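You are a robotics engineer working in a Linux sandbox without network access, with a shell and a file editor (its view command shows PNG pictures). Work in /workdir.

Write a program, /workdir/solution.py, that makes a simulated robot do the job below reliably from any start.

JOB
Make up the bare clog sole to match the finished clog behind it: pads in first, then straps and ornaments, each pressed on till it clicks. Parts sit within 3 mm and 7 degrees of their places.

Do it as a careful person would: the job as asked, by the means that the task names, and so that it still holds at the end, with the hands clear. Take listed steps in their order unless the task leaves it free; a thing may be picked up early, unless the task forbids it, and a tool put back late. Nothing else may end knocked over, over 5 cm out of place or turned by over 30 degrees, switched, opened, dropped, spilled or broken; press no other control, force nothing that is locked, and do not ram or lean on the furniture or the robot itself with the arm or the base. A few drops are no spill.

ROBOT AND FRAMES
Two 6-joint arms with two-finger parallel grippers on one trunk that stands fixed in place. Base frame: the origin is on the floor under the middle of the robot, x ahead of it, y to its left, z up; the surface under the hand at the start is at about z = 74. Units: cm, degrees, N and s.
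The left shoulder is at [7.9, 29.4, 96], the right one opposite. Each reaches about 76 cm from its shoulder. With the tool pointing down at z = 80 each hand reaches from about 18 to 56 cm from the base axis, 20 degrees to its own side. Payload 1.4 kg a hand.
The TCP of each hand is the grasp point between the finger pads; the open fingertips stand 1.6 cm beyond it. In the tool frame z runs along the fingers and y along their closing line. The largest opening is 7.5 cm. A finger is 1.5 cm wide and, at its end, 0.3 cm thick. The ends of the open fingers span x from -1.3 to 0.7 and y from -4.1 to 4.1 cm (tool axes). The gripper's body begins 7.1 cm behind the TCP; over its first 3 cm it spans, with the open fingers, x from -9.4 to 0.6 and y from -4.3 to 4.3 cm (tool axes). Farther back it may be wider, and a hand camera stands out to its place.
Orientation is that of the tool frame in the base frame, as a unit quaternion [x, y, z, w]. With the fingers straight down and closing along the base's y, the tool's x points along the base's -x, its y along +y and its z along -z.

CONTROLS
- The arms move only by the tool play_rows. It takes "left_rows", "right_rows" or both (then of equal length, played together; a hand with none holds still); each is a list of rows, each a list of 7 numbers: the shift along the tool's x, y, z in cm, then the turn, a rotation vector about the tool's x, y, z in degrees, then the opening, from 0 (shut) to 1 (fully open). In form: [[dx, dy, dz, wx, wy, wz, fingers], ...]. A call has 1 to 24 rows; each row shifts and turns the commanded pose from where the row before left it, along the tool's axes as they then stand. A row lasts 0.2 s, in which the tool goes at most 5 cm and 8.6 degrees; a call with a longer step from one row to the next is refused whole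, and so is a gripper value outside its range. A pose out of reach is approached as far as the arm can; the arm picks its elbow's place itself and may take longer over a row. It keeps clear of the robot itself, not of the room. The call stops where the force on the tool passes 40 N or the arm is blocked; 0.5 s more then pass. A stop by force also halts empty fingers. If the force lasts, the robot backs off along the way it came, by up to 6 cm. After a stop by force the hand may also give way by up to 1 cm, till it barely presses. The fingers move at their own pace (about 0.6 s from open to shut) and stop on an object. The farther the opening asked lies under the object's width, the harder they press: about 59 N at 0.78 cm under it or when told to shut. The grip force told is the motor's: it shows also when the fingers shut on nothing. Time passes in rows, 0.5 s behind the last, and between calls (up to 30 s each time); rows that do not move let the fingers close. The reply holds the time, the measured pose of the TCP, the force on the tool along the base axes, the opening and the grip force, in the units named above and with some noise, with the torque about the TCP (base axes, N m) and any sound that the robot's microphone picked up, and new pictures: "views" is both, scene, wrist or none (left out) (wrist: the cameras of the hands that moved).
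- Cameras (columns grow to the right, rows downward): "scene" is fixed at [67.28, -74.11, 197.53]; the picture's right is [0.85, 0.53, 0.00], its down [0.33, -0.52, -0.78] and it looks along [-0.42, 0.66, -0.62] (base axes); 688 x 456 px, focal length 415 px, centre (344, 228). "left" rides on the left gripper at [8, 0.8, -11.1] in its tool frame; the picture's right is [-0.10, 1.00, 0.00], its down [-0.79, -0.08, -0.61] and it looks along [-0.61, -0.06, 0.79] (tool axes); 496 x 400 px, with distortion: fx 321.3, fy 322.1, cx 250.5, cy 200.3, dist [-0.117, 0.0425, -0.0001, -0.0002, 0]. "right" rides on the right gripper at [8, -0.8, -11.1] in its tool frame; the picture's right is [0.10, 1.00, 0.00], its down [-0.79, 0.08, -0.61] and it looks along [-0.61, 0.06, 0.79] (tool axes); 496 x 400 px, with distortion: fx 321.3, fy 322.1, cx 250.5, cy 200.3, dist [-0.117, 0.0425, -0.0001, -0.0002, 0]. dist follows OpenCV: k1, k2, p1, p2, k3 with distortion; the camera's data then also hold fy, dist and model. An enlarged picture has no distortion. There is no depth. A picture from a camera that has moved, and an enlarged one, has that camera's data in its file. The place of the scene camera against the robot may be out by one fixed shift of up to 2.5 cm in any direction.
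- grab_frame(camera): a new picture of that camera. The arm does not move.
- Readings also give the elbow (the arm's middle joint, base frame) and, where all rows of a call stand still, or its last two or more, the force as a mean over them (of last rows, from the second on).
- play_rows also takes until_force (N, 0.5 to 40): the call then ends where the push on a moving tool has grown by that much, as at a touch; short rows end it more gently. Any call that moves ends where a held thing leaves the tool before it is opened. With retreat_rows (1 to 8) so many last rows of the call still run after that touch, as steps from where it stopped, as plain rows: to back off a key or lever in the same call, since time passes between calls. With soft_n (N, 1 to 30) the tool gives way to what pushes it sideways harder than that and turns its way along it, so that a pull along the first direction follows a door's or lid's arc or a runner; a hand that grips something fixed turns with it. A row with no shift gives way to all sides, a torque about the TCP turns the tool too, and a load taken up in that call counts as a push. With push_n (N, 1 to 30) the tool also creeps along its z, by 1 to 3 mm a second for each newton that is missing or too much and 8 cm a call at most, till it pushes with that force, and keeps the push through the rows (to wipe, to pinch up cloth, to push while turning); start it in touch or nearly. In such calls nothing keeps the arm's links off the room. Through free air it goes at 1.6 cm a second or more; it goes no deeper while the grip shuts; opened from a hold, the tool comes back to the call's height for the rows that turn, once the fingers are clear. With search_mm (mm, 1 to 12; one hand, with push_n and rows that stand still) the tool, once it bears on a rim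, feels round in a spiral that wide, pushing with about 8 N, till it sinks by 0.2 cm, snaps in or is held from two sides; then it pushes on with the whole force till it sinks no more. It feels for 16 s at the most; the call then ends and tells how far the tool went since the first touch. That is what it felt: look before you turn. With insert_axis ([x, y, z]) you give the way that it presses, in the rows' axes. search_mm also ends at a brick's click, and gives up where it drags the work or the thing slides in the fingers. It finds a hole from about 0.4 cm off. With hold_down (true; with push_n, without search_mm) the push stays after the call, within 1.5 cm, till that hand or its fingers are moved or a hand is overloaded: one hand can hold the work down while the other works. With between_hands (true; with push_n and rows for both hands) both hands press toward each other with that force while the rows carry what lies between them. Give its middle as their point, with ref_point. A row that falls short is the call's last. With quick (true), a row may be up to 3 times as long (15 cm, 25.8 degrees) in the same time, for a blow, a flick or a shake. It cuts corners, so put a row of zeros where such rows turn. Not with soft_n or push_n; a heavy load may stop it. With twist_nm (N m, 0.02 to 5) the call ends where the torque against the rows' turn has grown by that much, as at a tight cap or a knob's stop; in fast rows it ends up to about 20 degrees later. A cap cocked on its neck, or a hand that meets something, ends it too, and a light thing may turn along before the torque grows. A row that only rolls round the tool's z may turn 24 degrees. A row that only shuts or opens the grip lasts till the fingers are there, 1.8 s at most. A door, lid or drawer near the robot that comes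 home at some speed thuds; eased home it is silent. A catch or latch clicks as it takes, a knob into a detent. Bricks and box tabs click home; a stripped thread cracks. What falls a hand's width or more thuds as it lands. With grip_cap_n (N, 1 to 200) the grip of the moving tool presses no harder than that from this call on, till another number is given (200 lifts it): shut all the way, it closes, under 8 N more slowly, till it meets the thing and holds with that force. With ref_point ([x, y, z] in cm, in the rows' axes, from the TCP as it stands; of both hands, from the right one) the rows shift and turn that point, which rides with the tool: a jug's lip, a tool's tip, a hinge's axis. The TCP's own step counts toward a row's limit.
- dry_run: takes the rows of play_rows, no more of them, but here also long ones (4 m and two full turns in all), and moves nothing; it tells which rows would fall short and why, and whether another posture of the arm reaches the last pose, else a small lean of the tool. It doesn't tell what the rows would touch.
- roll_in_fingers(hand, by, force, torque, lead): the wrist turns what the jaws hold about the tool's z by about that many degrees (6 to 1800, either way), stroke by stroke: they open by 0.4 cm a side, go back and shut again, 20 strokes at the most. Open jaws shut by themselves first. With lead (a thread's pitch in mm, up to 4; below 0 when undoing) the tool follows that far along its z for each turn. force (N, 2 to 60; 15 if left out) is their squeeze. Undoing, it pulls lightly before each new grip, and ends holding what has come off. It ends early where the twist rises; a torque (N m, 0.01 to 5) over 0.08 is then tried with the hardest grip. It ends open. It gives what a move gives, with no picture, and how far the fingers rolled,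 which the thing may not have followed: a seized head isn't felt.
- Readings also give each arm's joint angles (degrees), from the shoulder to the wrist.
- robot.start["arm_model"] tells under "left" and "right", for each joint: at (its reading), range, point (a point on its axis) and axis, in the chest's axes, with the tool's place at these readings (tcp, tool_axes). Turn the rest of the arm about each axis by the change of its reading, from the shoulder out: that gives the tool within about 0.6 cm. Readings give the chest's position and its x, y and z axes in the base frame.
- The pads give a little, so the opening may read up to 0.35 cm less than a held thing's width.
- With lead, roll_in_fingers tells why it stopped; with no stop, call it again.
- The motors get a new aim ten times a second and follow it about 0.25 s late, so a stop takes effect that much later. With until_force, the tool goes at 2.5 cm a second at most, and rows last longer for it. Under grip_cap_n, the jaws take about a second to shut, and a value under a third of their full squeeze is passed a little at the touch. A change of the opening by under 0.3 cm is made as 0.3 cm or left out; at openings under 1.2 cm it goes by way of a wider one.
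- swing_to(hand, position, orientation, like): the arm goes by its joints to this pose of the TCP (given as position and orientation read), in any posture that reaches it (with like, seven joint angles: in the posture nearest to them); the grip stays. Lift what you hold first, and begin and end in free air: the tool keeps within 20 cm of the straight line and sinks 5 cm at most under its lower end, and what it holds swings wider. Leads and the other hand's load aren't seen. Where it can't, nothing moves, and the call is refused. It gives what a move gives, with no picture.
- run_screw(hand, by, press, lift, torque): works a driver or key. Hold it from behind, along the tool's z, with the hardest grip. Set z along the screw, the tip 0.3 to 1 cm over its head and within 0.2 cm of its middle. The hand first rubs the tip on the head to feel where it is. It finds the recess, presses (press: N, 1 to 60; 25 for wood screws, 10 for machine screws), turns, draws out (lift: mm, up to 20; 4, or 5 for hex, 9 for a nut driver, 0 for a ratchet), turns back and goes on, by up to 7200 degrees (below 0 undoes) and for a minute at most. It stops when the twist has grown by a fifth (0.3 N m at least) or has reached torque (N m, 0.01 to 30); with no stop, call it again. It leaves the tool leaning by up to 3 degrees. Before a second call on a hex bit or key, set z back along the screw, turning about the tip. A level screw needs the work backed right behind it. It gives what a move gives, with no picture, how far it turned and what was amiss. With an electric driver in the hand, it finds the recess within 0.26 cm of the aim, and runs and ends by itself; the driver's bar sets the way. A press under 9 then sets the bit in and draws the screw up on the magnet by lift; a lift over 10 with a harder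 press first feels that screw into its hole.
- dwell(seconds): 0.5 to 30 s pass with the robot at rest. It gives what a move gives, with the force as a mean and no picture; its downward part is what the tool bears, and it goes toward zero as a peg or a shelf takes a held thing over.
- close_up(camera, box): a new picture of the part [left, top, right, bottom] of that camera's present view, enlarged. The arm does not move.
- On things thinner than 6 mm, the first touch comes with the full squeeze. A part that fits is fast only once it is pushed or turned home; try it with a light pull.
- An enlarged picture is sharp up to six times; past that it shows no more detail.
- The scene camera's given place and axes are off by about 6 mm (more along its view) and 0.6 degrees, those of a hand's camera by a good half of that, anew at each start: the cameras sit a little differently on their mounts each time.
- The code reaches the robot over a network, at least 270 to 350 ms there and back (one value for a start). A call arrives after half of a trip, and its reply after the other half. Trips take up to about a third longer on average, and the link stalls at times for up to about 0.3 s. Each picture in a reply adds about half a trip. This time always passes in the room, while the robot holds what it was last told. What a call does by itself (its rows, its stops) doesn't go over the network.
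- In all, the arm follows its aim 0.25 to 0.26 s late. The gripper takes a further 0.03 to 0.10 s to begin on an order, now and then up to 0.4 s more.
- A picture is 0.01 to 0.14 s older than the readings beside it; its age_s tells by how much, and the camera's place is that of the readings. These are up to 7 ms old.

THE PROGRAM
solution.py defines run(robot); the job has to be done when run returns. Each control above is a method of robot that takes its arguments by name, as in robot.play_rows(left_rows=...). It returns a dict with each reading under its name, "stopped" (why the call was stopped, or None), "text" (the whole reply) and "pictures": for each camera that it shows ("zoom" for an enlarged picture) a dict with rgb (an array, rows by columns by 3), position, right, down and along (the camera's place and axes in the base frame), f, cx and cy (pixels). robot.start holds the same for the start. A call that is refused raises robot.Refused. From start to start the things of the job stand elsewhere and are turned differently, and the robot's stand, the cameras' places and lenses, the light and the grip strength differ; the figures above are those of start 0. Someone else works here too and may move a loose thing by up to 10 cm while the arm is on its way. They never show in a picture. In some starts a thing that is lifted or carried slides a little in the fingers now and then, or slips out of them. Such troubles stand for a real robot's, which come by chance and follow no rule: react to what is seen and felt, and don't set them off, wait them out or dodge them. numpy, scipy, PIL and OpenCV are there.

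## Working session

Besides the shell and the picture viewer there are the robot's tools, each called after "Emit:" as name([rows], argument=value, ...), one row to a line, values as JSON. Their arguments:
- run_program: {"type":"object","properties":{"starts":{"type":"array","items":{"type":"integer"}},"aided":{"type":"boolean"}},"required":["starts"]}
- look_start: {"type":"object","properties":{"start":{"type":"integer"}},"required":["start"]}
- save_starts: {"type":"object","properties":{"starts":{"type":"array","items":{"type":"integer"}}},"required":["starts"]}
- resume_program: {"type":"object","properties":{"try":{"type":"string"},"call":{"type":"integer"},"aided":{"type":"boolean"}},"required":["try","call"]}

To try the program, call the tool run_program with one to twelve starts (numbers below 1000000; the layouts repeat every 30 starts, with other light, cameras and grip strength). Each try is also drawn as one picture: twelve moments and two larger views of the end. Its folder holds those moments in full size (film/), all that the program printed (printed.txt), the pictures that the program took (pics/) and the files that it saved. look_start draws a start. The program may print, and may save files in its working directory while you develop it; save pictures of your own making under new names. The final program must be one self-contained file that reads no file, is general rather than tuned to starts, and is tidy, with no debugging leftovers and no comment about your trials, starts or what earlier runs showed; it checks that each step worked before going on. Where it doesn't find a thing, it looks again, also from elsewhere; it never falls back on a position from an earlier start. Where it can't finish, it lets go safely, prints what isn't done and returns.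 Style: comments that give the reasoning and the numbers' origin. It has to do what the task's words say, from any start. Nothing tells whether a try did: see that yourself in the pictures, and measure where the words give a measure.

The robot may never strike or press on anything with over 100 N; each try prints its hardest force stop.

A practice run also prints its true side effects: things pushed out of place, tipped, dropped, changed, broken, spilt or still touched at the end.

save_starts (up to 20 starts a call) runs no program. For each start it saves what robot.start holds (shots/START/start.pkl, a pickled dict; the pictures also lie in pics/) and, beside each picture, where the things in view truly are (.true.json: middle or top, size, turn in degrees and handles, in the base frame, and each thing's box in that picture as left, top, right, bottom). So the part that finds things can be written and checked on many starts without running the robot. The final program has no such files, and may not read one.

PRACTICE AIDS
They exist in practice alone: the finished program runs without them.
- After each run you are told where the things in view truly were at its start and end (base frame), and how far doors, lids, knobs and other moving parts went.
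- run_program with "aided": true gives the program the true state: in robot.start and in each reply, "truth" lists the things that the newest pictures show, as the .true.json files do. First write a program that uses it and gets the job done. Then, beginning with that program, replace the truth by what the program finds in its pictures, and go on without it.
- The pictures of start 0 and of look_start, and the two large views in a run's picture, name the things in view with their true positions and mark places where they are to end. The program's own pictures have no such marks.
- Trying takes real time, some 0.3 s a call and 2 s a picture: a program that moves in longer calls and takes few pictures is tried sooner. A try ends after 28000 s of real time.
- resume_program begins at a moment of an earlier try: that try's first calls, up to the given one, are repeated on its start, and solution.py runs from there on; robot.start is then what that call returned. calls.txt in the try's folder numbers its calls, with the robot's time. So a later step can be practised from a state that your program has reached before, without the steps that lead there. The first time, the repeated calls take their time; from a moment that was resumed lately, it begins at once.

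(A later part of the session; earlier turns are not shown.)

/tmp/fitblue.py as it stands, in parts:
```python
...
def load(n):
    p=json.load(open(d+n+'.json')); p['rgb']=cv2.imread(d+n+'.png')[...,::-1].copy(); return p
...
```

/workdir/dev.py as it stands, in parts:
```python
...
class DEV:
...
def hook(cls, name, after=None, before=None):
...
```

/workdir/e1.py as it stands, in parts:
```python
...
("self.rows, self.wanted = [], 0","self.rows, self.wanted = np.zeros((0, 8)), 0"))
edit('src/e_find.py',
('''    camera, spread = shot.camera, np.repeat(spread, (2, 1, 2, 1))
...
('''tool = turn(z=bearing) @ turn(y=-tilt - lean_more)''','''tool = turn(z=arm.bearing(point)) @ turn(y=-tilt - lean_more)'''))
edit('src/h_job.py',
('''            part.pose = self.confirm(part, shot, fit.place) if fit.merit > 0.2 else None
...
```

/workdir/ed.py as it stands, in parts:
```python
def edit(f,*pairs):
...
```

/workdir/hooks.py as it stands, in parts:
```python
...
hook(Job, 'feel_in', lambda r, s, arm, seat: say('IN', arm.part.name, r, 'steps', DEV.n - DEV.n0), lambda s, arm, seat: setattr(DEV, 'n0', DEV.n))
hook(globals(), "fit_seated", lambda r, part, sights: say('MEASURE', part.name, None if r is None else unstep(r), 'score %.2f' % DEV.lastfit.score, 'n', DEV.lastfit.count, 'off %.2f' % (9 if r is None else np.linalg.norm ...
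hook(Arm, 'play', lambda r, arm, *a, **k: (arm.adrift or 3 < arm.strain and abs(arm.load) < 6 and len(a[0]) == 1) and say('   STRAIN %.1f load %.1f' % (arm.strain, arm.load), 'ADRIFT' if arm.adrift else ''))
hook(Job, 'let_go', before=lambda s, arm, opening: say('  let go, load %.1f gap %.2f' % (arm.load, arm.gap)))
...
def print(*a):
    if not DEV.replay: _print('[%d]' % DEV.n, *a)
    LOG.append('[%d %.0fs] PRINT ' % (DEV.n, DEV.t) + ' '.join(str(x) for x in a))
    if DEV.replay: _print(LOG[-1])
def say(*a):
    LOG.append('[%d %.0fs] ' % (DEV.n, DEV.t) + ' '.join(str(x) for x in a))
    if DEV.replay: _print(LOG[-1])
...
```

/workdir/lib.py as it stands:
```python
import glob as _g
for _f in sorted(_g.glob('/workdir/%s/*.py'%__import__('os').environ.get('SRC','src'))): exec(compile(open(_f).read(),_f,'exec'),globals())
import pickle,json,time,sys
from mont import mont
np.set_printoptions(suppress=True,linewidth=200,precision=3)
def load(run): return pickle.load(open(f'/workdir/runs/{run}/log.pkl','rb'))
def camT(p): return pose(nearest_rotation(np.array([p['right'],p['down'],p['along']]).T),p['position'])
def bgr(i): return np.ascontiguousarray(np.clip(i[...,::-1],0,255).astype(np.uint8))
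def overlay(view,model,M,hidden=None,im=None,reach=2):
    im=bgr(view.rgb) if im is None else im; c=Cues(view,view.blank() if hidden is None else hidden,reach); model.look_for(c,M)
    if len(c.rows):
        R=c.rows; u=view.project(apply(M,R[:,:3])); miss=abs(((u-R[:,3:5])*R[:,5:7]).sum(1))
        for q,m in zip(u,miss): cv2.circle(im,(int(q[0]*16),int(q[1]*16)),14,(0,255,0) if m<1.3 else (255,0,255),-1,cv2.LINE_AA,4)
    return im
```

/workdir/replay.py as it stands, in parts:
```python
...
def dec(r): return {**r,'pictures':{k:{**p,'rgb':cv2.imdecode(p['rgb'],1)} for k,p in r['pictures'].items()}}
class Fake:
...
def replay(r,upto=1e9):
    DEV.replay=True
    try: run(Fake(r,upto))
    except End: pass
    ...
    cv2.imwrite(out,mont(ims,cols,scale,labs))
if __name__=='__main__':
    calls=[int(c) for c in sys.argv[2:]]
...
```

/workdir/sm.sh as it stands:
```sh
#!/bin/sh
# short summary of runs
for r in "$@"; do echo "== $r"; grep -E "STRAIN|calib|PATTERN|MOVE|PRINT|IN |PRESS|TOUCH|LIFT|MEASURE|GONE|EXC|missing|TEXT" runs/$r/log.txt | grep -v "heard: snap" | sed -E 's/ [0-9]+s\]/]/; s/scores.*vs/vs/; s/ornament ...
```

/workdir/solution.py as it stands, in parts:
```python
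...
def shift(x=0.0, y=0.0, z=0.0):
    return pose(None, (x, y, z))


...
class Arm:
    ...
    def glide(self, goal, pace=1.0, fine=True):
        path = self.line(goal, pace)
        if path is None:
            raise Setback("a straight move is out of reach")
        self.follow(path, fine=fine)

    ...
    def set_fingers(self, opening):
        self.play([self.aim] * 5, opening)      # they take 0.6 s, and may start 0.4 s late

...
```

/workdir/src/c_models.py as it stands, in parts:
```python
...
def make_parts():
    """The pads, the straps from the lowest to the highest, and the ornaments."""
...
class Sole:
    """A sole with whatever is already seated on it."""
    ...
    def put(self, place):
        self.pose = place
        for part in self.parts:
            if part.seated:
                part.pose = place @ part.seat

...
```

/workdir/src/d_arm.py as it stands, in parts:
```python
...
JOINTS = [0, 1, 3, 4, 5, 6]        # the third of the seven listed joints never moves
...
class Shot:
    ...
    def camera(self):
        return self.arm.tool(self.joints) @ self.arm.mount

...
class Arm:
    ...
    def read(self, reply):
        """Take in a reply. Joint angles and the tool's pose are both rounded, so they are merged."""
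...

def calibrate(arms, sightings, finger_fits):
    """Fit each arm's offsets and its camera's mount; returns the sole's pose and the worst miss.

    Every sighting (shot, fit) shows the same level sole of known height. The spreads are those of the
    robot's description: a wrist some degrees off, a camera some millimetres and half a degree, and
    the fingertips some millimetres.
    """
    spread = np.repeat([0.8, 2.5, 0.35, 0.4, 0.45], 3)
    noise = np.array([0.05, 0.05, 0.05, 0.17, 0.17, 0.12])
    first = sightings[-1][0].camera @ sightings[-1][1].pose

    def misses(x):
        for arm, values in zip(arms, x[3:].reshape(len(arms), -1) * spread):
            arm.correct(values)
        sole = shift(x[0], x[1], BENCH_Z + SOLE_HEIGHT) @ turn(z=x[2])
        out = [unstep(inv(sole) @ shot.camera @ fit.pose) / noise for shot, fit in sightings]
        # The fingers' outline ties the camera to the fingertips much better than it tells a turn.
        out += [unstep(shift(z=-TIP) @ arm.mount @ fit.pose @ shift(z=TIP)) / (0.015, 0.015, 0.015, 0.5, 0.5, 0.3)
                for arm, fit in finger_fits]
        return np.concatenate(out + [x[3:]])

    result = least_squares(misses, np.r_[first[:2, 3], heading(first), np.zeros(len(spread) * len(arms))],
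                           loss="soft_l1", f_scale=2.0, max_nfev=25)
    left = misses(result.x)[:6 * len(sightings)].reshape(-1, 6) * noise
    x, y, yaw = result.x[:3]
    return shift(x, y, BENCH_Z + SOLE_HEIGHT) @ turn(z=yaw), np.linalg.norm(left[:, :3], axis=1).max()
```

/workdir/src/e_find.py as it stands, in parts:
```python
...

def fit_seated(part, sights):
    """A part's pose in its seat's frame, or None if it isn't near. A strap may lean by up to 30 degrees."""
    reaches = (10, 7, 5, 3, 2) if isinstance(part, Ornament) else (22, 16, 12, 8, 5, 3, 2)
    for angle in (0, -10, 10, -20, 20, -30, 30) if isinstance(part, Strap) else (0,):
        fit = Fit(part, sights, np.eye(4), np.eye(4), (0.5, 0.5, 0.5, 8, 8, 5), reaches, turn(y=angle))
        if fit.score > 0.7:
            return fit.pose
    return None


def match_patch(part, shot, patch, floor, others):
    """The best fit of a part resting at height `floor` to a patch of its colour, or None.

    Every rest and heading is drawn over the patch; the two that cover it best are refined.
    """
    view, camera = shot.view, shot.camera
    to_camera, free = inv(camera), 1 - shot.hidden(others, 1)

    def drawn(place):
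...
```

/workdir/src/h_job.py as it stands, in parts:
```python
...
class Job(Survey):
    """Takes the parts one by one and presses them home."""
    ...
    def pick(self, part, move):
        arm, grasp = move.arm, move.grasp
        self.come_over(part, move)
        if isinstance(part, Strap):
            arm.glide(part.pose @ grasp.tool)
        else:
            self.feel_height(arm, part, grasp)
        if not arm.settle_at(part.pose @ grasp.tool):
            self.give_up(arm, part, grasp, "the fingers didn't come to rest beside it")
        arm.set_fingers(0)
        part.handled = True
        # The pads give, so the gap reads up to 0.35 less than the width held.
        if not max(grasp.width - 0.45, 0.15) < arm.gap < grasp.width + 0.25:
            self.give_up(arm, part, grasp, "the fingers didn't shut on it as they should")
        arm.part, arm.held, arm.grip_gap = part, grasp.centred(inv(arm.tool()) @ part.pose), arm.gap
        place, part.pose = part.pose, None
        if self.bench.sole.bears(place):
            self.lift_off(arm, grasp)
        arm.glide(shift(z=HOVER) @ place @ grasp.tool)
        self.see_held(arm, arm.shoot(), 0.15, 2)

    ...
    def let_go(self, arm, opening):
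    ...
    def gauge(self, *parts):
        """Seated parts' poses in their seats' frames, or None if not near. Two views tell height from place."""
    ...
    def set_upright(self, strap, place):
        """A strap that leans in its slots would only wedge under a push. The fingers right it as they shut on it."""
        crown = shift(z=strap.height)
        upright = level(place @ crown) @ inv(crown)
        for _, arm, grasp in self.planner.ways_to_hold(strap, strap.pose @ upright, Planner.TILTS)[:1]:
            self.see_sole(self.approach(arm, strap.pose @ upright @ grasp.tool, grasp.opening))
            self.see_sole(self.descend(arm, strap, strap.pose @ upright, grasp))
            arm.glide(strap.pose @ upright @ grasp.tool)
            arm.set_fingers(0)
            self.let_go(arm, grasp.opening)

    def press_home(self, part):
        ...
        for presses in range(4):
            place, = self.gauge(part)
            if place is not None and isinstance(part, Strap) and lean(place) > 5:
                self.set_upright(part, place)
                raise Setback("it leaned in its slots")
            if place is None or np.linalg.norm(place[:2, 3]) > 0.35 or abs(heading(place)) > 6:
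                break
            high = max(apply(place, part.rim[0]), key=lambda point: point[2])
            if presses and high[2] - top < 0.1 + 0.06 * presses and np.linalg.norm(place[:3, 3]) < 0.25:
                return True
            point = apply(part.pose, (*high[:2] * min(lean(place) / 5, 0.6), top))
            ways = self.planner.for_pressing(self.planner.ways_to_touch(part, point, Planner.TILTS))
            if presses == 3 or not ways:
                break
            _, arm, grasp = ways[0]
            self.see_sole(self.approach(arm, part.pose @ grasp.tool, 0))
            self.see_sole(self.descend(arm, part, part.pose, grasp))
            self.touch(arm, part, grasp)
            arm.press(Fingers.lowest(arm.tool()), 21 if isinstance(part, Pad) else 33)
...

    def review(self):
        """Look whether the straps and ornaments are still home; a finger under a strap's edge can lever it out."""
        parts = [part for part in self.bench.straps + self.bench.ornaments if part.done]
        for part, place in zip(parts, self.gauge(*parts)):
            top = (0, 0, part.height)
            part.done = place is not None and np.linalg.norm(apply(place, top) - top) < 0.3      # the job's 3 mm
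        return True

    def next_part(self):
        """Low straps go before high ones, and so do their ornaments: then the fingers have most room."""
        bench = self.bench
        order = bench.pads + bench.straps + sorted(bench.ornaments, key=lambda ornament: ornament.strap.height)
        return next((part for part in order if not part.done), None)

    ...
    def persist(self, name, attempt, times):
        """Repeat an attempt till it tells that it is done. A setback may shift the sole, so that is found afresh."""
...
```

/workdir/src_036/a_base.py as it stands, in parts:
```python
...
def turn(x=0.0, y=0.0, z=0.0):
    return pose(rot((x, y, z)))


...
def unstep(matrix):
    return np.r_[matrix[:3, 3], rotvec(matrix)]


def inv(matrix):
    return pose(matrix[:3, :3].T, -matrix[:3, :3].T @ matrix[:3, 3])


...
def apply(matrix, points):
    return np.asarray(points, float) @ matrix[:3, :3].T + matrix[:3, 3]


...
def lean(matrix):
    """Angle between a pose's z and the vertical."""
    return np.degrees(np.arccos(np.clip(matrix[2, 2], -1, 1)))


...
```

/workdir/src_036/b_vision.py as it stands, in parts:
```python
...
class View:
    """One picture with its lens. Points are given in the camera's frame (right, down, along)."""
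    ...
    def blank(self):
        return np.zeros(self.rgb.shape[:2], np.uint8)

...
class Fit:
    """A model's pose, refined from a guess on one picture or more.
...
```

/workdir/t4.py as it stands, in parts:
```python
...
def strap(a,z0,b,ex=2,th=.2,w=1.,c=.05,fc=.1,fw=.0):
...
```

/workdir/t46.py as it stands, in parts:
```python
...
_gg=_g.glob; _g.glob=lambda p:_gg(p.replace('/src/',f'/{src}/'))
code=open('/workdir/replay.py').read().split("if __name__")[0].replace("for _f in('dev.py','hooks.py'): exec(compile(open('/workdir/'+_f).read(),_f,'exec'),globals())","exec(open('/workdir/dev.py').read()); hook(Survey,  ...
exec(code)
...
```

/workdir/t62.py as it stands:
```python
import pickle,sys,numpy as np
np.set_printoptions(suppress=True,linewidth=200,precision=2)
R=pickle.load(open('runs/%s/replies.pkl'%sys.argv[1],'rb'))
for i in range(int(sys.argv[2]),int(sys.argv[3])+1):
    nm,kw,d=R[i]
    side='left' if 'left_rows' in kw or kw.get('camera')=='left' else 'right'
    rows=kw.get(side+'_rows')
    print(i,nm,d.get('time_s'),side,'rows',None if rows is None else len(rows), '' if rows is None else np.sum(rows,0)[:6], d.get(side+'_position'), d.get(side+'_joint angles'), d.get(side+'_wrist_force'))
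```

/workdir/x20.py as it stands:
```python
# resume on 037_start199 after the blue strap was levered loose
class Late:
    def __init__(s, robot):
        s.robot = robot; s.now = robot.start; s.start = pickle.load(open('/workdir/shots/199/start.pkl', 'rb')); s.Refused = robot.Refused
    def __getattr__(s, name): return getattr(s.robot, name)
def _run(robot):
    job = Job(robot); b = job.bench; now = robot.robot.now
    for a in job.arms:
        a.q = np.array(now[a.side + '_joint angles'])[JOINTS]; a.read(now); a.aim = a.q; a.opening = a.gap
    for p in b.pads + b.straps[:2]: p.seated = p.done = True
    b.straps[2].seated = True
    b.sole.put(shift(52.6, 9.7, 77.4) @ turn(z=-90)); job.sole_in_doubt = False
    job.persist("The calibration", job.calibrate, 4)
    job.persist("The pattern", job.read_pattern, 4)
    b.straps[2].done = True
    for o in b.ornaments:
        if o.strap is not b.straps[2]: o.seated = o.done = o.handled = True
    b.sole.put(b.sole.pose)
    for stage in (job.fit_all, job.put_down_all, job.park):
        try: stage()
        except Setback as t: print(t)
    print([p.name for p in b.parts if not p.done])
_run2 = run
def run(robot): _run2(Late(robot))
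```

```bash
cd /workdir && cut -c1-150 runs/046_start199/log.txt | sed -n 10,48p; python3 t62.py 046_start199 58 67 | cut -c1-200; ls runs/046_start199/pics | grep png | head -60 | tr '\n' ' '
```

```text
[48 1150s] MEASURE brass ornament [ 0.01 -0.01  0.07 -0.53 -0.89 -0.05] score 0.85 n 117 off 0.07
[48 1150s] MEASURE flower ornament [-0.02  0.01  0.06  0.01  0.11  2.52] score 0.98 n 221 off 0.06
[48 1150s] find_parts missing ['brass ornament']
[51 1162s]   sole [52.62  9.64 77.4 ] -89.4 score 0.91 vs truth [ 0.02 -0.06  0.  ] yaw -89.4/-90.0 tilt 0
[54 1169s]   sole [52.66  9.56 77.42] -89.9 score 0.88 vs truth [ 0.06 -0.14  0.02] yaw -89.9/-90.0 tilt 0
[55 1169s] MEASURE blue strap [  0.17  -0.05   0.4   -0.42 -17.19  -0.06] score 0.94 n 323 off 1.67
[58 1175s]   confirm brass ornament [59.45  9.84 74.  ] REJECTED
[58 1175s]   sole [52.63  9.64 77.41] -89.6 score 0.78 vs truth [ 0.04 -0.06  0.01] yaw -89.6/-90.0 tilt 0
[60 1179s]   sole [52.61  9.67 77.42] -89.6 score 0.83 vs truth [ 0.01 -0.03  0.02] yaw -89.6/-90.0 tilt 0
[62 1183s]   gripped gap 1.92 of 0.00
[62 1183s]   let go, load 1.5 gap 1.92
[65 1188s] PRINT The blue strap: it leaned in its slots.
[68 1194s] find_sole [52.56  9.58 77.45] -89.0
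[68 1194s] find_parts missing ['brass ornament']
[70 1198s]   sole [52.62  9.63 77.41] -89.4 score 0.92 vs truth [ 0.02 -0.07  0.01] yaw -89.4/-90.0 tilt 0
[73 1205s]   sole [52.62  9.61 77.46] -89.9 score 0.84 vs truth [ 0.01 -0.09  0.06] yaw -89.9/-90.0 tilt 0
[74 1205s] MEASURE blue strap [  0.18  -0.04   0.41  -0.36 -17.73  -0.06] score 0.94 n 323 off 1.71
[77 1212s]   confirm brass ornament [61.58  9.6  73.99] REJECTED
[77 1212s]   sole [52.63  9.63 77.43] -89.6 score 0.78 vs truth [ 0.03 -0.07  0.03] yaw -89.6/-90.0 tilt 0
[79 1215s]   sole [52.66  9.67 77.43] -89.6 score 0.86 vs truth [ 0.06 -0.03  0.03] yaw -89.6/-90.0 tilt 0
[81 1219s]   gripped gap 1.92 of 0.00
[81 1219s]   let go, load 3.0 gap 1.92
[84 1225s] PRINT The blue strap: it leaned in its slots.
[87 1230s] find_sole [52.57  9.56 77.44] -89.0
[87 1230s] find_parts missing ['brass ornament']
[89 1235s]   sole [52.63  9.67 77.36] -89.4 score 0.90 vs truth [ 0.03 -0.02 -0.04] yaw -89.4/-90.0 tilt 0
[92 1242s]   sole [52.64  9.66 77.49] -89.8 score 0.81 vs truth [ 0.04 -0.04  0.09] yaw -89.8/-90.0 tilt 0
[93 1242s] MEASURE blue strap [  0.18  -0.03   0.43  -0.31 -18.4   -0.03] score 0.95 n 328 off 1.78
[96 1248s]   confirm brass ornament [61.42  9.79 73.99] REJECTED
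[96 1248s]   sole [52.66  9.66 77.44] -89.5 score 0.78 vs truth [ 0.06 -0.04  0.04] yaw -89.5/-90.0 tilt 0
[98 1252s]   sole [52.66  9.71 77.45] -89.5 score 0.83 vs truth [0.06 0.01 0.05] yaw -89.5/-90.0 tilt 0
[100 1256s]   gripped gap 1.92 of 0.00
[100 1256s]   let go, load 0.8 gap 1.92
[103 1261s] PRINT The blue strap: it leaned in its slots.
[106 1266s] find_sole [52.59  9.6  77.44] -89.1
[106 1266s] find_parts missing ['brass ornament']
[108 1271s]   sole [52.6   9.64 77.41] -89.5 score 0.93 vs truth [-0.   -0.06  0.01] yaw -89.5/-90.0 tilt 0
[111 1278s]   sole [52.65  9.67 77.47] -89.9 score 0.87 vs truth [ 0.05 -0.03  0.07] yaw -89.9/-90.0 tilt 0
[112 1278s] MEASURE blue strap [  0.18  -0.03   0.45  -0.35 -18.97  -0.06] score 0.96 n 328 off 1.84
58 close_up None left rows None  None None None
59 play_rows 1177.4 left rows 3 [ 0.05 -0.24  1.96  0.91  0.4   0.68] [52.33, 10.73, 86.17] [22.5, 54.9, 0.0, 50.3, 62.1, 95.4, 22.3] [-1.5, 0.7, -0.1]
60 play_rows 1178.7 left rows 2 [ 0.  0.  0.  0. -0. -0.] [52.33, 10.75, 86.16] [22.4, 54.9, 0.0, 50.3, 62.1, 95.4, 22.3] [-1.3, -0.6, 0.2]
61 play_rows 1180.7 left rows 4 [ 1.04  0.18  3.05 -0.34  1.1   0.06] [52.27, 10.92, 83.41] [22.2, 55.7, 0.0, 54.9, 57.0, 95.2, 22.3] [3.4, -1.5, 1.2]
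62 play_rows 1182.7 left rows 5 [ 0.  0.  0.  0. -0.  0.] [52.27, 10.95, 83.3] [22.2, 56.0, 0.0, 54.7, 57.1, 95.1, 22.0] [-3.0, 0.9, 1.5]
63 play_rows 1184.5 left rows 4 [-0.34 -0.13 -0.71  0.09 -0.97 -0.25] [52.26, 10.92, 83.32] [22.3, 55.9, 0.0, 54.7, 57.0, 95.2, 22.0] [-2.9, 0.5, -0.9]
64 play_rows 1186.5 left rows 5 [ 0.  0.  0. -0. -0.  0.] [52.22, 10.93, 83.14] [22.2, 55.9, 0.0, 55.4, 56.5, 95.1, 22.1] [-0.1, -0.2, -0.3]
65 play_rows 1188.3 left rows 4 [ 0.2  -0.23 -3.72 -0.5  -0.99 -0.16] [51.04, 10.86, 85.72] [23.0, 52.0, 0.0, 56.5, 59.6, 95.8, 22.7] [6.4, -2.8, -0.8]
66 play_rows 1189.8 left rows 3 [ 0.63  0.13 -1.32 -0.64  0.81  0.11] [50.21, 10.91, 87.36] [23.5, 49.9, 0.0, 56.5, 62.3, 96.3, 23.4] [-1.1, -0.6, -0.5]
67 play_rows 1192.2 left rows 7 [ 4.55  2.94 -7.98  7.65  1.12 23.39] [44.5, 14.46, 94.49] [21.6, 30.8, 0.0, 72.4, 64.6, 88.8, -1.3] [2.5, -1.6, 0.6]
1000_zoom.png 1003_left.png 1004_zoom.png 1006_left.png 1007_zoom.png 1009_left.png 1017_left.png 1019_left.png 1020_zoom.png 1022_left.png 1023_zoom.png 1025_left.png 1026_zoom.png 1028_left.png 1036_left.png 1038_left.png 1039_zoom.png 1041_left.png 1042_zoom.png 1044_left.png 1045_zoom.png 1048_left.png 1056_left.png 1058_left.png 1059_zoom.png 1061_left.png 1062_zoom.png 1064_left.png 1065_zoom.png 1067_left.png 1075_left.png 1077_left.png 1078_zoom.png 1080_left.png 1081_zoom.png 1083_left.png 1084_zoom.png 1086_left.png 1095_left.png 1097_left.png 1098_zoom.png 1100_left.png 1101_zoom.png 1103_left.png 1104_zoom.png 1106_left.png 1114_left.png 1116_left.png 1117_zoom.png 1119_left.png 1120_zoom.png 1122_left.png 1124_left.png 1132_left.png 1134_left.png 1135_zoom.png 1137_left.png 1138_zoom.png 1140_left.png 1141_zoom.png 
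```

View /workdir/runs/046_start199/film.png

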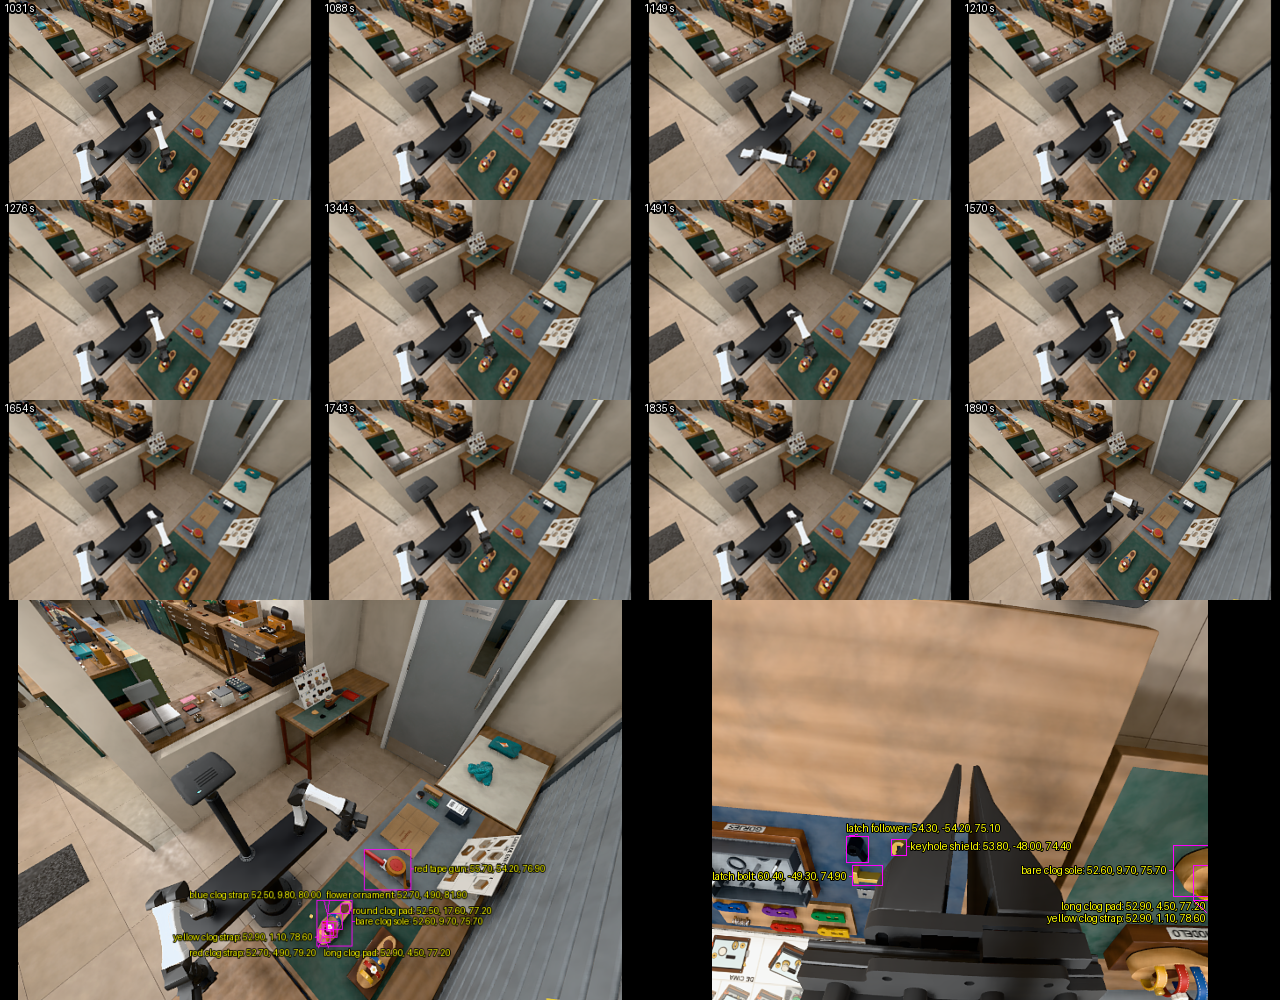

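```bash
cd /workdir && python3 - <<'E'
from ed import edit
edit('src/h_job.py',
('''would only wedge under a push. The fingers right it as they shut on it."""''','''would only wedge under a push, so its crown is led back over them."""'''),
('''            arm.set_fingers(0)
            self.let_go(arm, grasp.opening)
''','''            arm.set_fingers(0)
            arm.glide(strap.pose @ shift(z=place[2, 3]) @ grasp.tool, 0.3)
            self.let_go(arm, grasp.opening)
'''))
edit('x20.py',("    for stage in (job.fit_all","    _p = job.persist; job.persist = lambda n, a, t: _p(n, a, min(t, 6))\n    for stage in (job.fit_all"))
E
cat src/*.py dev.py hooks.py x20.py > solution.py && python3 -m py_compile solution.py && echo ok
```

```text
ok
```

Emit:
resume_program(try="037_start199", call=672, aided=true)

```text
start 199: the program ran to its end; ended at 1437 s after 200 calls; force stops 0; side effects: none; picture: runs/047_start199/film.png
truly, at the start (base frame, cm): bare clog sole middle [53.9, 8.4, 75.7], turned -86.0 degrees; round clog pad middle [51.4, -9.2, 74.4], turned -116.0 degrees; long clog pad middle [65.2, 3.1, 74.4], turned -80.0 degrees; yellow clog strap middle [61.7, 26.2, 76.2], turned -94.0 degrees; brass ornament middle [42.1, 3.2, 74.4], turned -84.0 degrees; red clog strap middle [61.4, 39.3, 76.8], turned -81.0 degrees; flower ornament middle [41.6, -7.5, 74.4], turned -78.0 degrees; blue clog strap middle [42.9, 21.1, 77.4], turned -125.0 degrees; brass ornament middle [45.2, -12.1, 74.4], turned -122.0 degrees; red tape gun middle [55.7, 54.2, 76.9], turned 5.0 degrees; small brown carton right bottom flap middle [44.1, 74.5, 74.4], turned to -0.0 degrees (shut 90.0, open 0.0); small brown carton back bottom flap middle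 [43.7, 78.0, 75.1], turned to 0.0 degrees (shut 90.0, open 0.0); knob rose middle [54.3, -42.0, 74.4], turned -90.0 degrees
truly, at the end (base frame, cm): bare clog sole middle [52.5, 9.7, 75.7], turned -89.0 degrees; round clog pad middle [52.3, 17.6, 77.2], turned -89.0 degrees; long clog pad middle [52.8, 4.5, 77.2], turned -89.0 degrees; yellow clog strap middle [52.9, 1.1, 78.6], turned -89.0 degrees; brass ornament middle [52.4, 8.7, 83.1], turned -87.0 degrees; red clog strap middle [52.7, 4.9, 79.2], turned -89.0 degrees; flower ornament middle [52.7, 4.9, 81.9], turned -27.0 degrees; blue clog strap middle [52.4, 8.7, 79.8], turned -89.0 degrees; brass ornament middle [52.9, 1.1, 80.8], turned -88.0 degrees; keyhole shield middle [53.8, -48.0, 74.4], turned -90.0 degrees; latch follower middle [54.3, -54.2, 75.1], turned -90.0 degrees; red tape gun middle [55.7, 54.2, 76.9], turned 5.0 degrees; latch bolt middle [60.4, -49.3, 74.9], turned -90.0 degrees
truly, parts that move: small brown carton right bottom flap turns from 90 (shut) to 0 (open) degrees: -0 at the start, -0 to -0 on the way, -0 at the end; small brown carton back bottom flap turns from 90 (shut) to 0 (open) degrees: 0 at the start, 0 to 0 on the way, 0 at the end
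[37] The calibration: the pictures don't agree.
[103] The blue strap: it leaned in its slots.
[200] []
[200] cpu 17
```

```bash
cd /workdir && ./sm.sh 047_start199 | cut -c1-140; grep "sole \[" runs/047_start199/log.txt | sed -E 's/.*(score [0-9.]+).*/\1/' | tr '\n' ' '
```

```text
== 047_start199
[37] calib miss 0.78 n 14 vs truth [ 0.03 -0.22 0. ] yaw -89.5/-90.0 tilt 0
[37] PRINT The calibration: the pictures don't agree.
[75] calib miss 0.33 n 14 vs truth [ 0.2 -0.28 0. ] yaw -89.3/-90.0 tilt 0
[80] PATTERN [78.64 10.29 80.91] -90.7 [('bra', 'blu', 0.0), ('bra', 'yel', 0.0), ('flo', 'red', -30.0)]
[86] MEASURE yellow strap [ 0.04 0. 0.04 0.46 -0.29 -0.26] score 0.91 n 281 off 0.06
[86] MEASURE red strap [-0.05 0.01 -0.04 -0.26 0.21 0.13] score 0.95 n 242 off 0.06
[86] MEASURE blue strap [ 0.1 -0.03 0.38 -0.4 -17.06 0.2 ] score 0.93 n 279 off 1.72
[86] MEASURE brass [ 0.02 0.02 0.08 0.85 -1.2 -0.57] score 0.76 n 105 off 0.08
[86] MEASURE flower [-0.03 0.01 0.06 0.03 0.15 2.51] score 0.97 n 220 off 0.06
[86] find_parts missing ['brass ']
[93] MEASURE blue strap [ 0.16 -0.04 0.41 -0.29 -17.17 -0.04] score 0.93 n 319 off 1.67
[103] PRINT The blue strap: it leaned in its slots.
[106] find_parts missing ['brass ']
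[112] MEASURE blue strap [ 0.04 -0.02 0.11 -0.33 -0.14 -0.44] score 0.95 n 333 off 0.11
[117] TOUCH left tilt 8 q [ 28.79 56.09 47.22 71.84 89.22 -86.33]
[131] PRESS [5, 8, 11, 14, 17, 2] CLICK 
[138] MEASURE yellow strap [-0. 0.03 0. 0.69 0.07 0.26] score 0.88 n 228 off 0.01
[138] MEASURE red strap [-0.03 0.03 0.02 0.57 0.29 0.45] score 0.95 n 254 off 0.03
[138] MEASURE blue strap [-0.01 -0.03 0.02 -0.24 0.02 -0.22] score 0.77 n 245 off 0.02
[138] MEASURE brass [ 0.06 -0.04 0.1 -1.22 -3. -0.27] score 0.80 n 110 off 0.10
[138] MEASURE flower [ 0. -0. 0.08 0.35 0.32 2.51] score 0.98 n 221 off 0.08
[138] MOVE brass [42.11 2.52] lean 0 left tilt 23 width 1.7 home
[189] IN brass True steps 18
[190] PRESS [0] CLICK 
[199] MEASURE yellow strap [-0. 0.03 0.01 0.66 0.03 0.27] score 0.81 n 204 off 0.02
[199] MEASURE red strap [-0.03 0.04 0.03 0.64 0.26 0.49] score 0.93 n 245 off 0.03
[199] MEASURE blue strap [-0.01 -0.05 0.02 -0.58 0.01 -0.26] score 0.89 n 258 off 0.03
[199] MEASURE brass [-0.01 -0.02 0.07 0.17 1.16 -0.27] score 0.91 n 125 off 0.07
[199] MEASURE brass [ 0.02 -0.05 0.07 -1.71 -0.69 0.29] score 0.88 n 122 off 0.07
[199] MEASURE flower [ 0. -0. 0.08 0.42 0.3 2.55] score 0.98 n 221 off 0.08
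[200] PRINT []
[40 1139s] find_sole [52.66  9.58 77.42] -89.3 score 0.98 score 0.94 score 0.90 score 0.86 score 0.84 score 0.85 [106 1288s] find_sole [52.7   9.44 77.41] -88.7 score 0.97 score 0.86 score 0.91 score 0.94 score 1.00 score 0.97 score 0.93 score 0.90 score 0.94 score 0.95 score 0.93 score 1.00 score 1.00 
```

```bash
cd /workdir && cat > t84.py <<'E'
exec(open('/workdir/replay.py').read().split("if __name__")[0])
DEV.replay=True
import io,contextlib
fk=Fake('047_start199',76); job=None
def _c(r,arms,S,ff):
    for sh,f in S: sys.stderr.write('%s %s %s sc %.2f\n'%(sh.arm.side,np.round(sh.joints),np.round(unstep(inv(r[0])@sh.camera@f.pose),2),f.score))
    sys.stderr.write('\n')
hook(globals(),'calibrate',_c)
with contextlib.redirect_stdout(io.StringIO()):
  try:
    job=Job(fk); b=job.bench
    for p in b.pads + b.straps[:2]: p.seated = p.done = True
    b.straps[2].seated = True
    b.sole.put(shift(52.6, 9.7, 77.4) @ turn(z=-90)); job.sole_in_doubt = False
    a=job.arms[0]; a.q=a.aim=np.array([30,40,70,50,80,-20.]); a=job.arms[1]; a.q=a.aim=np.array(fk.R[1][2]['right_joint angles'])[JOINTS]
    job.persist("The calibration", job.calibrate, 1)
  except (End,Setback) as e: sys.stderr.write(repr(e))
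E
python3 t84.py 2>&1 | tail -20; python3 - <<'E'
import pickle
R=pickle.load(open('/workdir/runs/047_start199/replies.pkl','rb'))
for i,(n,kw,d) in enumerate(R[:40]):
    t=[x for x in d.get('truth') or [] if 'sole' in x['name']]
    if t and i: print(i,list(d['pictures']),t[0]['centre'],t[0]['yaw'],d.get('left_joint angles') if 'left' in d['pictures'] else d.get('right_joint angles'))
E
grep -h -A3 "TOUCH" runs/03[345]*/log.txt | grep -c PRESS; for r in runs/03[345]*; do awk -v r=$r '/MEASURE/{m=$4} /TOUCH/{t=1} /PRESS/{if(t&&m!="long"&&m!="round")print r,m,$0; t=0} /MOVE/{t=0}' $r/log.txt; done | cut -c1-150
```

```text
left [23. 52. 42. 78. 91.  0.] [0.05 0.03 0.02 0.3  0.52 0.18] sc 0.78
left [20. 39. 65. 65. 90. 48.] [-0.03 -0.03 -0.03 -0.07  0.03 -0.03] sc 0.85
left [ 36.  11. 104.  42. 108.  87.] [-0.01  0.16 -0.11  0.11  0.03  0.06] sc 0.84
left [ 47.  10. 111.  39. 121.  34.] [ 0.06  0.03 -0.06 -0.34 -0.13 -0.27] sc 0.93
left [  3.  22.  92.  51.  64. -29.] [-0.38 -0.44  0.52 -1.94  1.85  1.31] sc 0.89
left [ 18.  34.  75.  60.  77. -80.] [-0.05  0.02  0.03 -0.05 -0.21 -0.33] sc 0.89
left [ 23.  41.  50.  81.  91. -44.] [ 0.17 -0.04  0.    3.11  0.08 -0.05] sc 0.78
right [42. 38. 63. 55. 89. -0.] [-0.02  0.12 -0.05  0.27  0.02  0.03] sc 0.91
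right [ 41.  38.  66.  51.  90. -50.] [-0.07 -0.   -0.05  0.45 -0.04 -0.02] sc 0.86
right [ 32.  41.  60.  57.  74. -83.] [-0.04 -0.07 -0.06  0.26 -0.03 -0.09] sc 0.90
right [ 23.  35.  73.  49.  62. -27.] [ 0.05 -0.05  0.05 -0.33  0.09 -0.1 ] sc 0.89
right [ 56.  38.  70.  47. 116.  25.] [-0.01 -0.01  0.05 -0.28 -0.1   0.01] sc 0.90
right [ 49.  54.  33.  74. 104.  83.] [ 0.11  0.03  0.11 -0.16  0.42  0.4 ] sc 0.86
right [40. 39. 61. 56. 90. 45.] [-0.01  0.01 -0.02 -0.16  0.07 -0.05] sc 0.85

Setback('The calibration is given up')1 [] [52.6, 9.7, 75.7] -90.0 [-24.7, -0.6, 0.0, 108.0, 73.6, 90.0, -24.7]
2 [] [52.6, 9.7, 75.7] -90.0 [-24.7, -0.6, 0.0, 107.9, 73.6, 90.0, -24.7]
3 [] [52.6, 9.7, 75.7] -90.0 [-24.7, -0.6, 0.0, 107.9, 73.6, 90.0, -24.7]
4 ['left'] [52.6, 9.7, 75.7] -90.0 [23.4, 51.6, 0.0, 41.7, 78.3, 90.6, 0.5]
5 [] [52.6, 9.7, 75.7] -90.0 [-24.8, -0.6, 0.0, 107.9, 73.6, 90.0, -24.7]
6 ['left'] [52.6, 9.7, 75.7] -90.0 [20.4, 39.2, 0.0, 64.8, 65.3, 89.8, 48.2]
7 [] [52.6, 9.7, 75.7] -90.0 [-24.8, -0.6, 0.0, 107.8, 73.6, 90.0, -24.7]
8 ['left'] [52.6, 9.7, 75.7] -90.0 [36.0, 10.8, 0.0, 104.5, 42.1, 107.6, 86.9]
9 [] [52.6, 9.7, 75.7] -90.0 [-24.8, -0.6, 0.0, 107.8, 73.6, 90.0, -24.7]
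10 ['left'] [52.6, 9.7, 75.7] -90.0 [46.9, 9.7, 0.0, 110.9, 39.2, 120.9, 33.9]
11 [] [52.6, 9.7, 75.7] -90.0 [-24.8, -0.6, 0.0, 107.7, 73.6, 90.0, -24.8]
12 ['left'] [52.6, 9.7, 75.7] -90.0 [2.7, 22.2, 0.0, 92.3, 51.0, 64.3, -29.4]
13 [] [52.6, 9.7, 75.7] -90.0 [-24.8, -0.6, 0.0, 107.7, 73.6, 90.0, -24.8]
14 ['left'] [52.6, 9.7, 75.7] -90.0 [18.1, 33.6, 0.0, 75.1, 60.4, 77.5, -80.2]
15 [] [52.6, 9.7, 75.7] -90.0 [-24.8, -0.6, 0.0, 107.7, 73.6, 90.1, -24.8]
16 ['left'] [52.6, 9.7, 75.7] -90.0 [23.2, 40.8, 0.0, 49.9, 81.0, 90.7, -44.3]
17 [] [52.6, 9.7, 75.7] -90.0 [-24.8, -0.6, 0.0, 107.7, 73.6, 90.1, -24.8]
18 ['left'] [52.6, 9.7, 75.7] -90.0 [23.3, 40.8, 0.0, 49.8, 81.5, 90.8, -44.3]
19 ['zoom'] [52.6, 9.7, 75.7] -90.0 None
20 [] [52.6, 9.7, 75.7] -90.0 [-24.9, -0.6, 0.0, 107.6, 73.6, 90.1, -24.8]
21 [] [52.6, 9.7, 75.7] -90.0 [41.8, 38.3, 0.0, 62.6, 55.0, 89.2, 0.0]
22 ['right'] [52.6, 9.7, 75.7] -90.0 [41.8, 38.3, 0.0, 62.6, 55.0, 89.2, 0.0]
23 [] [52.6, 9.7, 75.7] -90.0 [40.6, 37.6, 0.0, 65.6, 51.2, 90.0, -49.8]
24 ['right'] [52.6, 9.7, 75.7] -90.0 [40.6, 37.6, 0.0, 65.6, 51.1, 90.0, -49.8]
25 [] [52.6, 9.7, 75.7] -90.0 [32.0, 41.0, 0.0, 59.7, 56.6, 74.0, -83.2]
26 ['right'] [52.6, 9.7, 75.7] -90.0 [32.0, 41.0, 0.0, 59.6, 56.6, 74.0, -83.2]
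27 [] [52.6, 9.7, 75.7] -90.0 [23.0, 35.4, 0.0, 72.9, 49.1, 61.6, -27.5]
28 ['right'] [52.6, 9.7, 75.7] -90.0 [23.0, 35.4, 0.0, 72.9, 49.1, 61.6, -27.4]
29 [] [52.6, 9.7, 75.7] -90.0 [56.3, 37.8, 0.0, 70.4, 47.3, 116.6, 24.9]
30 ['right'] [52.6, 9.7, 75.7] -90.0 [56.3, 37.8, 0.0, 70.4, 47.3, 116.6, 24.9]
31 [] [52.6, 9.7, 75.7] -90.0 [48.6, 54.5, 0.0, 33.4, 74.4, 104.2, 83.1]
32 ['right'] [52.6, 9.7, 75.7] -90.0 [48.6, 54.5, 0.0, 33.5, 74.4, 104.2, 83.1]
33 [] [52.6, 9.7, 75.7] -90.0 [39.4, 39.0, 0.0, 61.3, 56.0, 89.6, 44.6]
34 ['right'] [52.6, 9.7, 75.7] -90.0 [39.4, 39.0, 0.0, 61.3, 56.0, 89.6, 44.6]
35 [] [52.6, 9.7, 75.7] -90.0 [39.3, 39.0, 0.0, 61.3, 56.0, 89.3, 44.3]
36 ['right'] [52.6, 9.7, 75.7] -90.0 [39.3, 39.0, 0.0, 61.3, 56.0, 89.3, 44.3]
37 ['zoom'] [52.6, 9.7, 75.7] -90.0 None
38 [] [52.6, 9.7, 75.7] -90.0 [-23.6, -1.5, 0.0, 109.3, 71.3, 90.4, -23.1]
39 [] [52.6, 9.7, 75.7] -90.0 [-23.6, -1.5, 0.0, 109.4, 71.3, 90.4, -23.1]
74
```

```bash
cd /workdir && cat > t85.py <<'E'
exec(open('/workdir/replay.py').read().split("if __name__")[0])
import io,contextlib
# final looks of earlier runs: what do absent parts score?  (sole fitted in the zoom, parts at seats where none is)
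res={}
for run in sys.argv[1:]:
    R=pickle.load(open('runs/%s/replies.pkl'%run,'rb')); L=open('runs/%s/log.txt'%run).read()
    calls=[int(l[1:].split()[0]) for l in L.split('\n') if 'MEASURE yellow' in l]
    for n in calls:
        zooms=[i for i in range(n-5,n+1) if R[i][0]=='close_up'][-2:]
        pads,straps,orns=make_parts(); sole=Sole(pads+straps+orns)
        for p in pads+straps: p.seated=p.done=True
        for o,s in zip(orns,(straps[0],straps[2],straps[1])): o.strap,o.seat=s,s.seat@shift(z=s.height+.06)
        views=[]
        for i in zooms:
            p=dec(R[i][2])['pictures']['zoom']; v=View(p); T=camT(p); best=None
            for dx in(-1,0,1):
              for dy in(-1,0,1):
                g=inv(T)@shift(52.6+dx,9.7+dy,77.4)@turn(z=-89.5)
                f=Fit(sole,[(v,v.blank(),np.eye(4))],g,inv(T),(1,1,1,3,3,3),(30,20,14,10,6,4,3,2))
                if best is None or f.count>best.count: best=f
            views.append((v,best.pose,best.score))
        out=[]
        for s in straps:
            for o in (orns[0],orns[2]):
                seat=s.seat@shift(z=s.height+.06)@turn(z=-30); o.seated=True
                f=Fit(o,[(v,v.blank(),P@seat) for v,P,_ in views],np.eye(4),np.eye(4),(.5,.5,.5,8,8,5),(10,7,5,3,2)); o.seated=False
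                out.append('%s/%s %.2f d%.2f'%(s.name[:3],o.name[:3],f.score,np.linalg.norm(apply(f.pose,(0,0,.8))-(0,0,.8))))
        b=straps[2]
        for a in(0,-10,10,-20,20):
            f=Fit(b,[(v,v.blank(),P@b.seat) for v,P,_ in views],np.eye(4),np.eye(4),(.5,.5,.5,8,8,5),(22,16,12,8,5,3,2),turn(y=a))
            out.append('blue@%d %.2f lean %.0f'%(a,f.score,lean(f.pose)))
        print(n,[round(s,2) for *_,s in views],' | '.join(out))
E
python3 t85.py 047_start199
```

```text
[0] 86 [np.float64(0.58), np.float64(0.54)] yel/bra 0.78 d0.07 | yel/flo 0.26 d0.27 | red/bra 0.23 d0.38 | red/flo 0.97 d0.06 | blu/bra 0.14 d0.19 | blu/flo 0.15 d0.32 | blue@0 0.20 lean 5 | blue@-10 0.89 lean 17 | blue@10 0.18 lean 4 | blue@-20 0.89 lean 17 | blue@20 0.07 lean 10
[0] 138 [np.float64(0.8), np.float64(0.79)] yel/bra 0.80 d0.10 | yel/flo 0.25 d0.53 | red/bra 0.16 d0.34 | red/flo 0.98 d0.08 | blu/bra 0.28 d0.44 | blu/flo 0.14 d0.15 | blue@0 0.94 lean 0 | blue@-10 0.54 lean 3 | blue@10 0.28 lean 4 | blue@-20 0.33 lean 5 | blue@20 0.20 lean 1
[0] 199 [np.float64(0.73), np.float64(0.78)] yel/bra 0.89 d0.07 | yel/flo 0.24 d0.58 | red/bra 0.16 d0.33 | red/flo 0.98 d0.08 | blu/bra 0.93 d0.08 | blu/flo 0.20 d0.05 | blue@0 0.78 lean 0 | blue@-10 0.80 lean 0 | blue@10 0.79 lean 0 | blue@-20 0.38 lean 1 | blue@20 0.18 lean 4
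```

```bash
cd /workdir && python3 - <<'E'
from ed import edit
edit('src/e_find.py',
(("def fit_seated(","def match_patch("),
'''def fit_seated(part, sights):
    """A part's pose in its seat's frame, or None if it isn't near. A strap may lean by up to 30 degrees."""
    reaches = (10, 7, 5, 3, 2) if isinstance(part, Ornament) else (22, 16, 12, 8, 5, 3, 2)
    fit = max((Fit(part, sights, np.eye(4), np.eye(4), (0.5, 0.5, 0.5, 8, 8, 5), reaches, turn(y=angle))
               for angle in ((0, -12, 12, -24, 24) if isinstance(part, Strap) else (0,))), key=lambda fit: fit.count)
    # An empty seat scores under 0.3. More is asked of a pad, since no click vouches for it.
    part.last_fit = fit
    return fit.pose if fit.score > (0.7 if isinstance(part, Pad) else 0.5) else None


'''.replace("    part.last_fit = fit\n","")))
edit('src/h_job.py',
(("    def review(self):","    def next_part"),
'''    def review(self):
        """Look whether the straps and ornaments are still home; a finger under a strap's edge can lever it out."""
        def home(part, place):      # its top is within the job's 3 mm
            return place is not None and np.linalg.norm(((place - np.eye(4)) @ shift(z=part.height))[:3, 3]) < 0.3

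        parts = [part for part in self.bench.straps + self.bench.ornaments if part.done]
        for part, place in zip(parts, self.gauge(*parts)):      # what seems amiss gets a look of its own
            part.done = home(part, place) or home(part, *self.gauge(part))
        return True

'''),
('''            if presses and high[2] - top < 0.1 + 0.06 * presses and np.linalg.norm(place[:3, 3]) < 0.25:
                return True
''','''            down = high[2] - top < 0.1 + 0.06 * presses and np.linalg.norm(place[:3, 3]) < 0.25
            if down and presses and isinstance(part, Pad):
                return True
            if down and presses == 3:      # a catch holds a part back by only 0.1 cm, so it is given every chance
                print(f"The {part.name} is down, but gave no click.")
                return True
'''))
edit('hooks.py',
(('hook(globals(), "fit_seated"',"hook(Arm, 'play'"),
'''DEV.allfits = []
hook(Fit, '__init__', lambda r, s, *a, **k: DEV.allfits.append(s))
def _fs(r, part, sights):
    f = max(DEV.allfits, key=lambda f: f.count)
    say('MEASURE', part.name, None if r is None else unstep(r), 'score %.2f' % f.score, 'n', f.count, 'off %.2f' % (9 if r is None else np.linalg.norm(apply(r, (0, 0, part.height)) - (0, 0, part.height))))
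hook(globals(), "fit_seated", _fs, lambda *a: DEV.allfits.clear())
'''))
E
./build.sh dev && awk 'length>120' src/*.py; rm -rf src_048; cp -r src src_048; diff src_036/h_job.py src/h_job.py | grep -c '^[<>]'; sed -n '/def press(/,/def push_lead/p' src/d_arm.py
```

```text
120
    def press(self, point, hardest):
        """Bear down on a point, 3 N harder at a time, till it clicks; then ease off.

        The robot gives up once its command leads by 15 cm or 20 degrees, which a leaning tool at full
        stretch reaches at 20 N. So the last of the force is given a little along the fingers, which
        loads the wrist less; at a quarter of the downward force it doesn't slide the sole.
        """
        base = self.aim
        down, along = (self.push_lead(point, way) for way in (-UP, self.tool()[:3, 2] * (1, 1, 0)))
        for force in range(3, hardest + 1, 3):
            lead = force * down + 0.7 * max(force - 10, 0) * along
            ahead = difference(self.tool(base + lead), self.tool())
            if self.clicked or np.linalg.norm(ahead[:3]) > 14.5 or np.linalg.norm(ahead[3:]) > 19.5:
                break
            self.play([base + lead] * 2)
            if self.stopped or self.adrift:
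                return
        self.relax()

    def push_lead(self, point, force):
```

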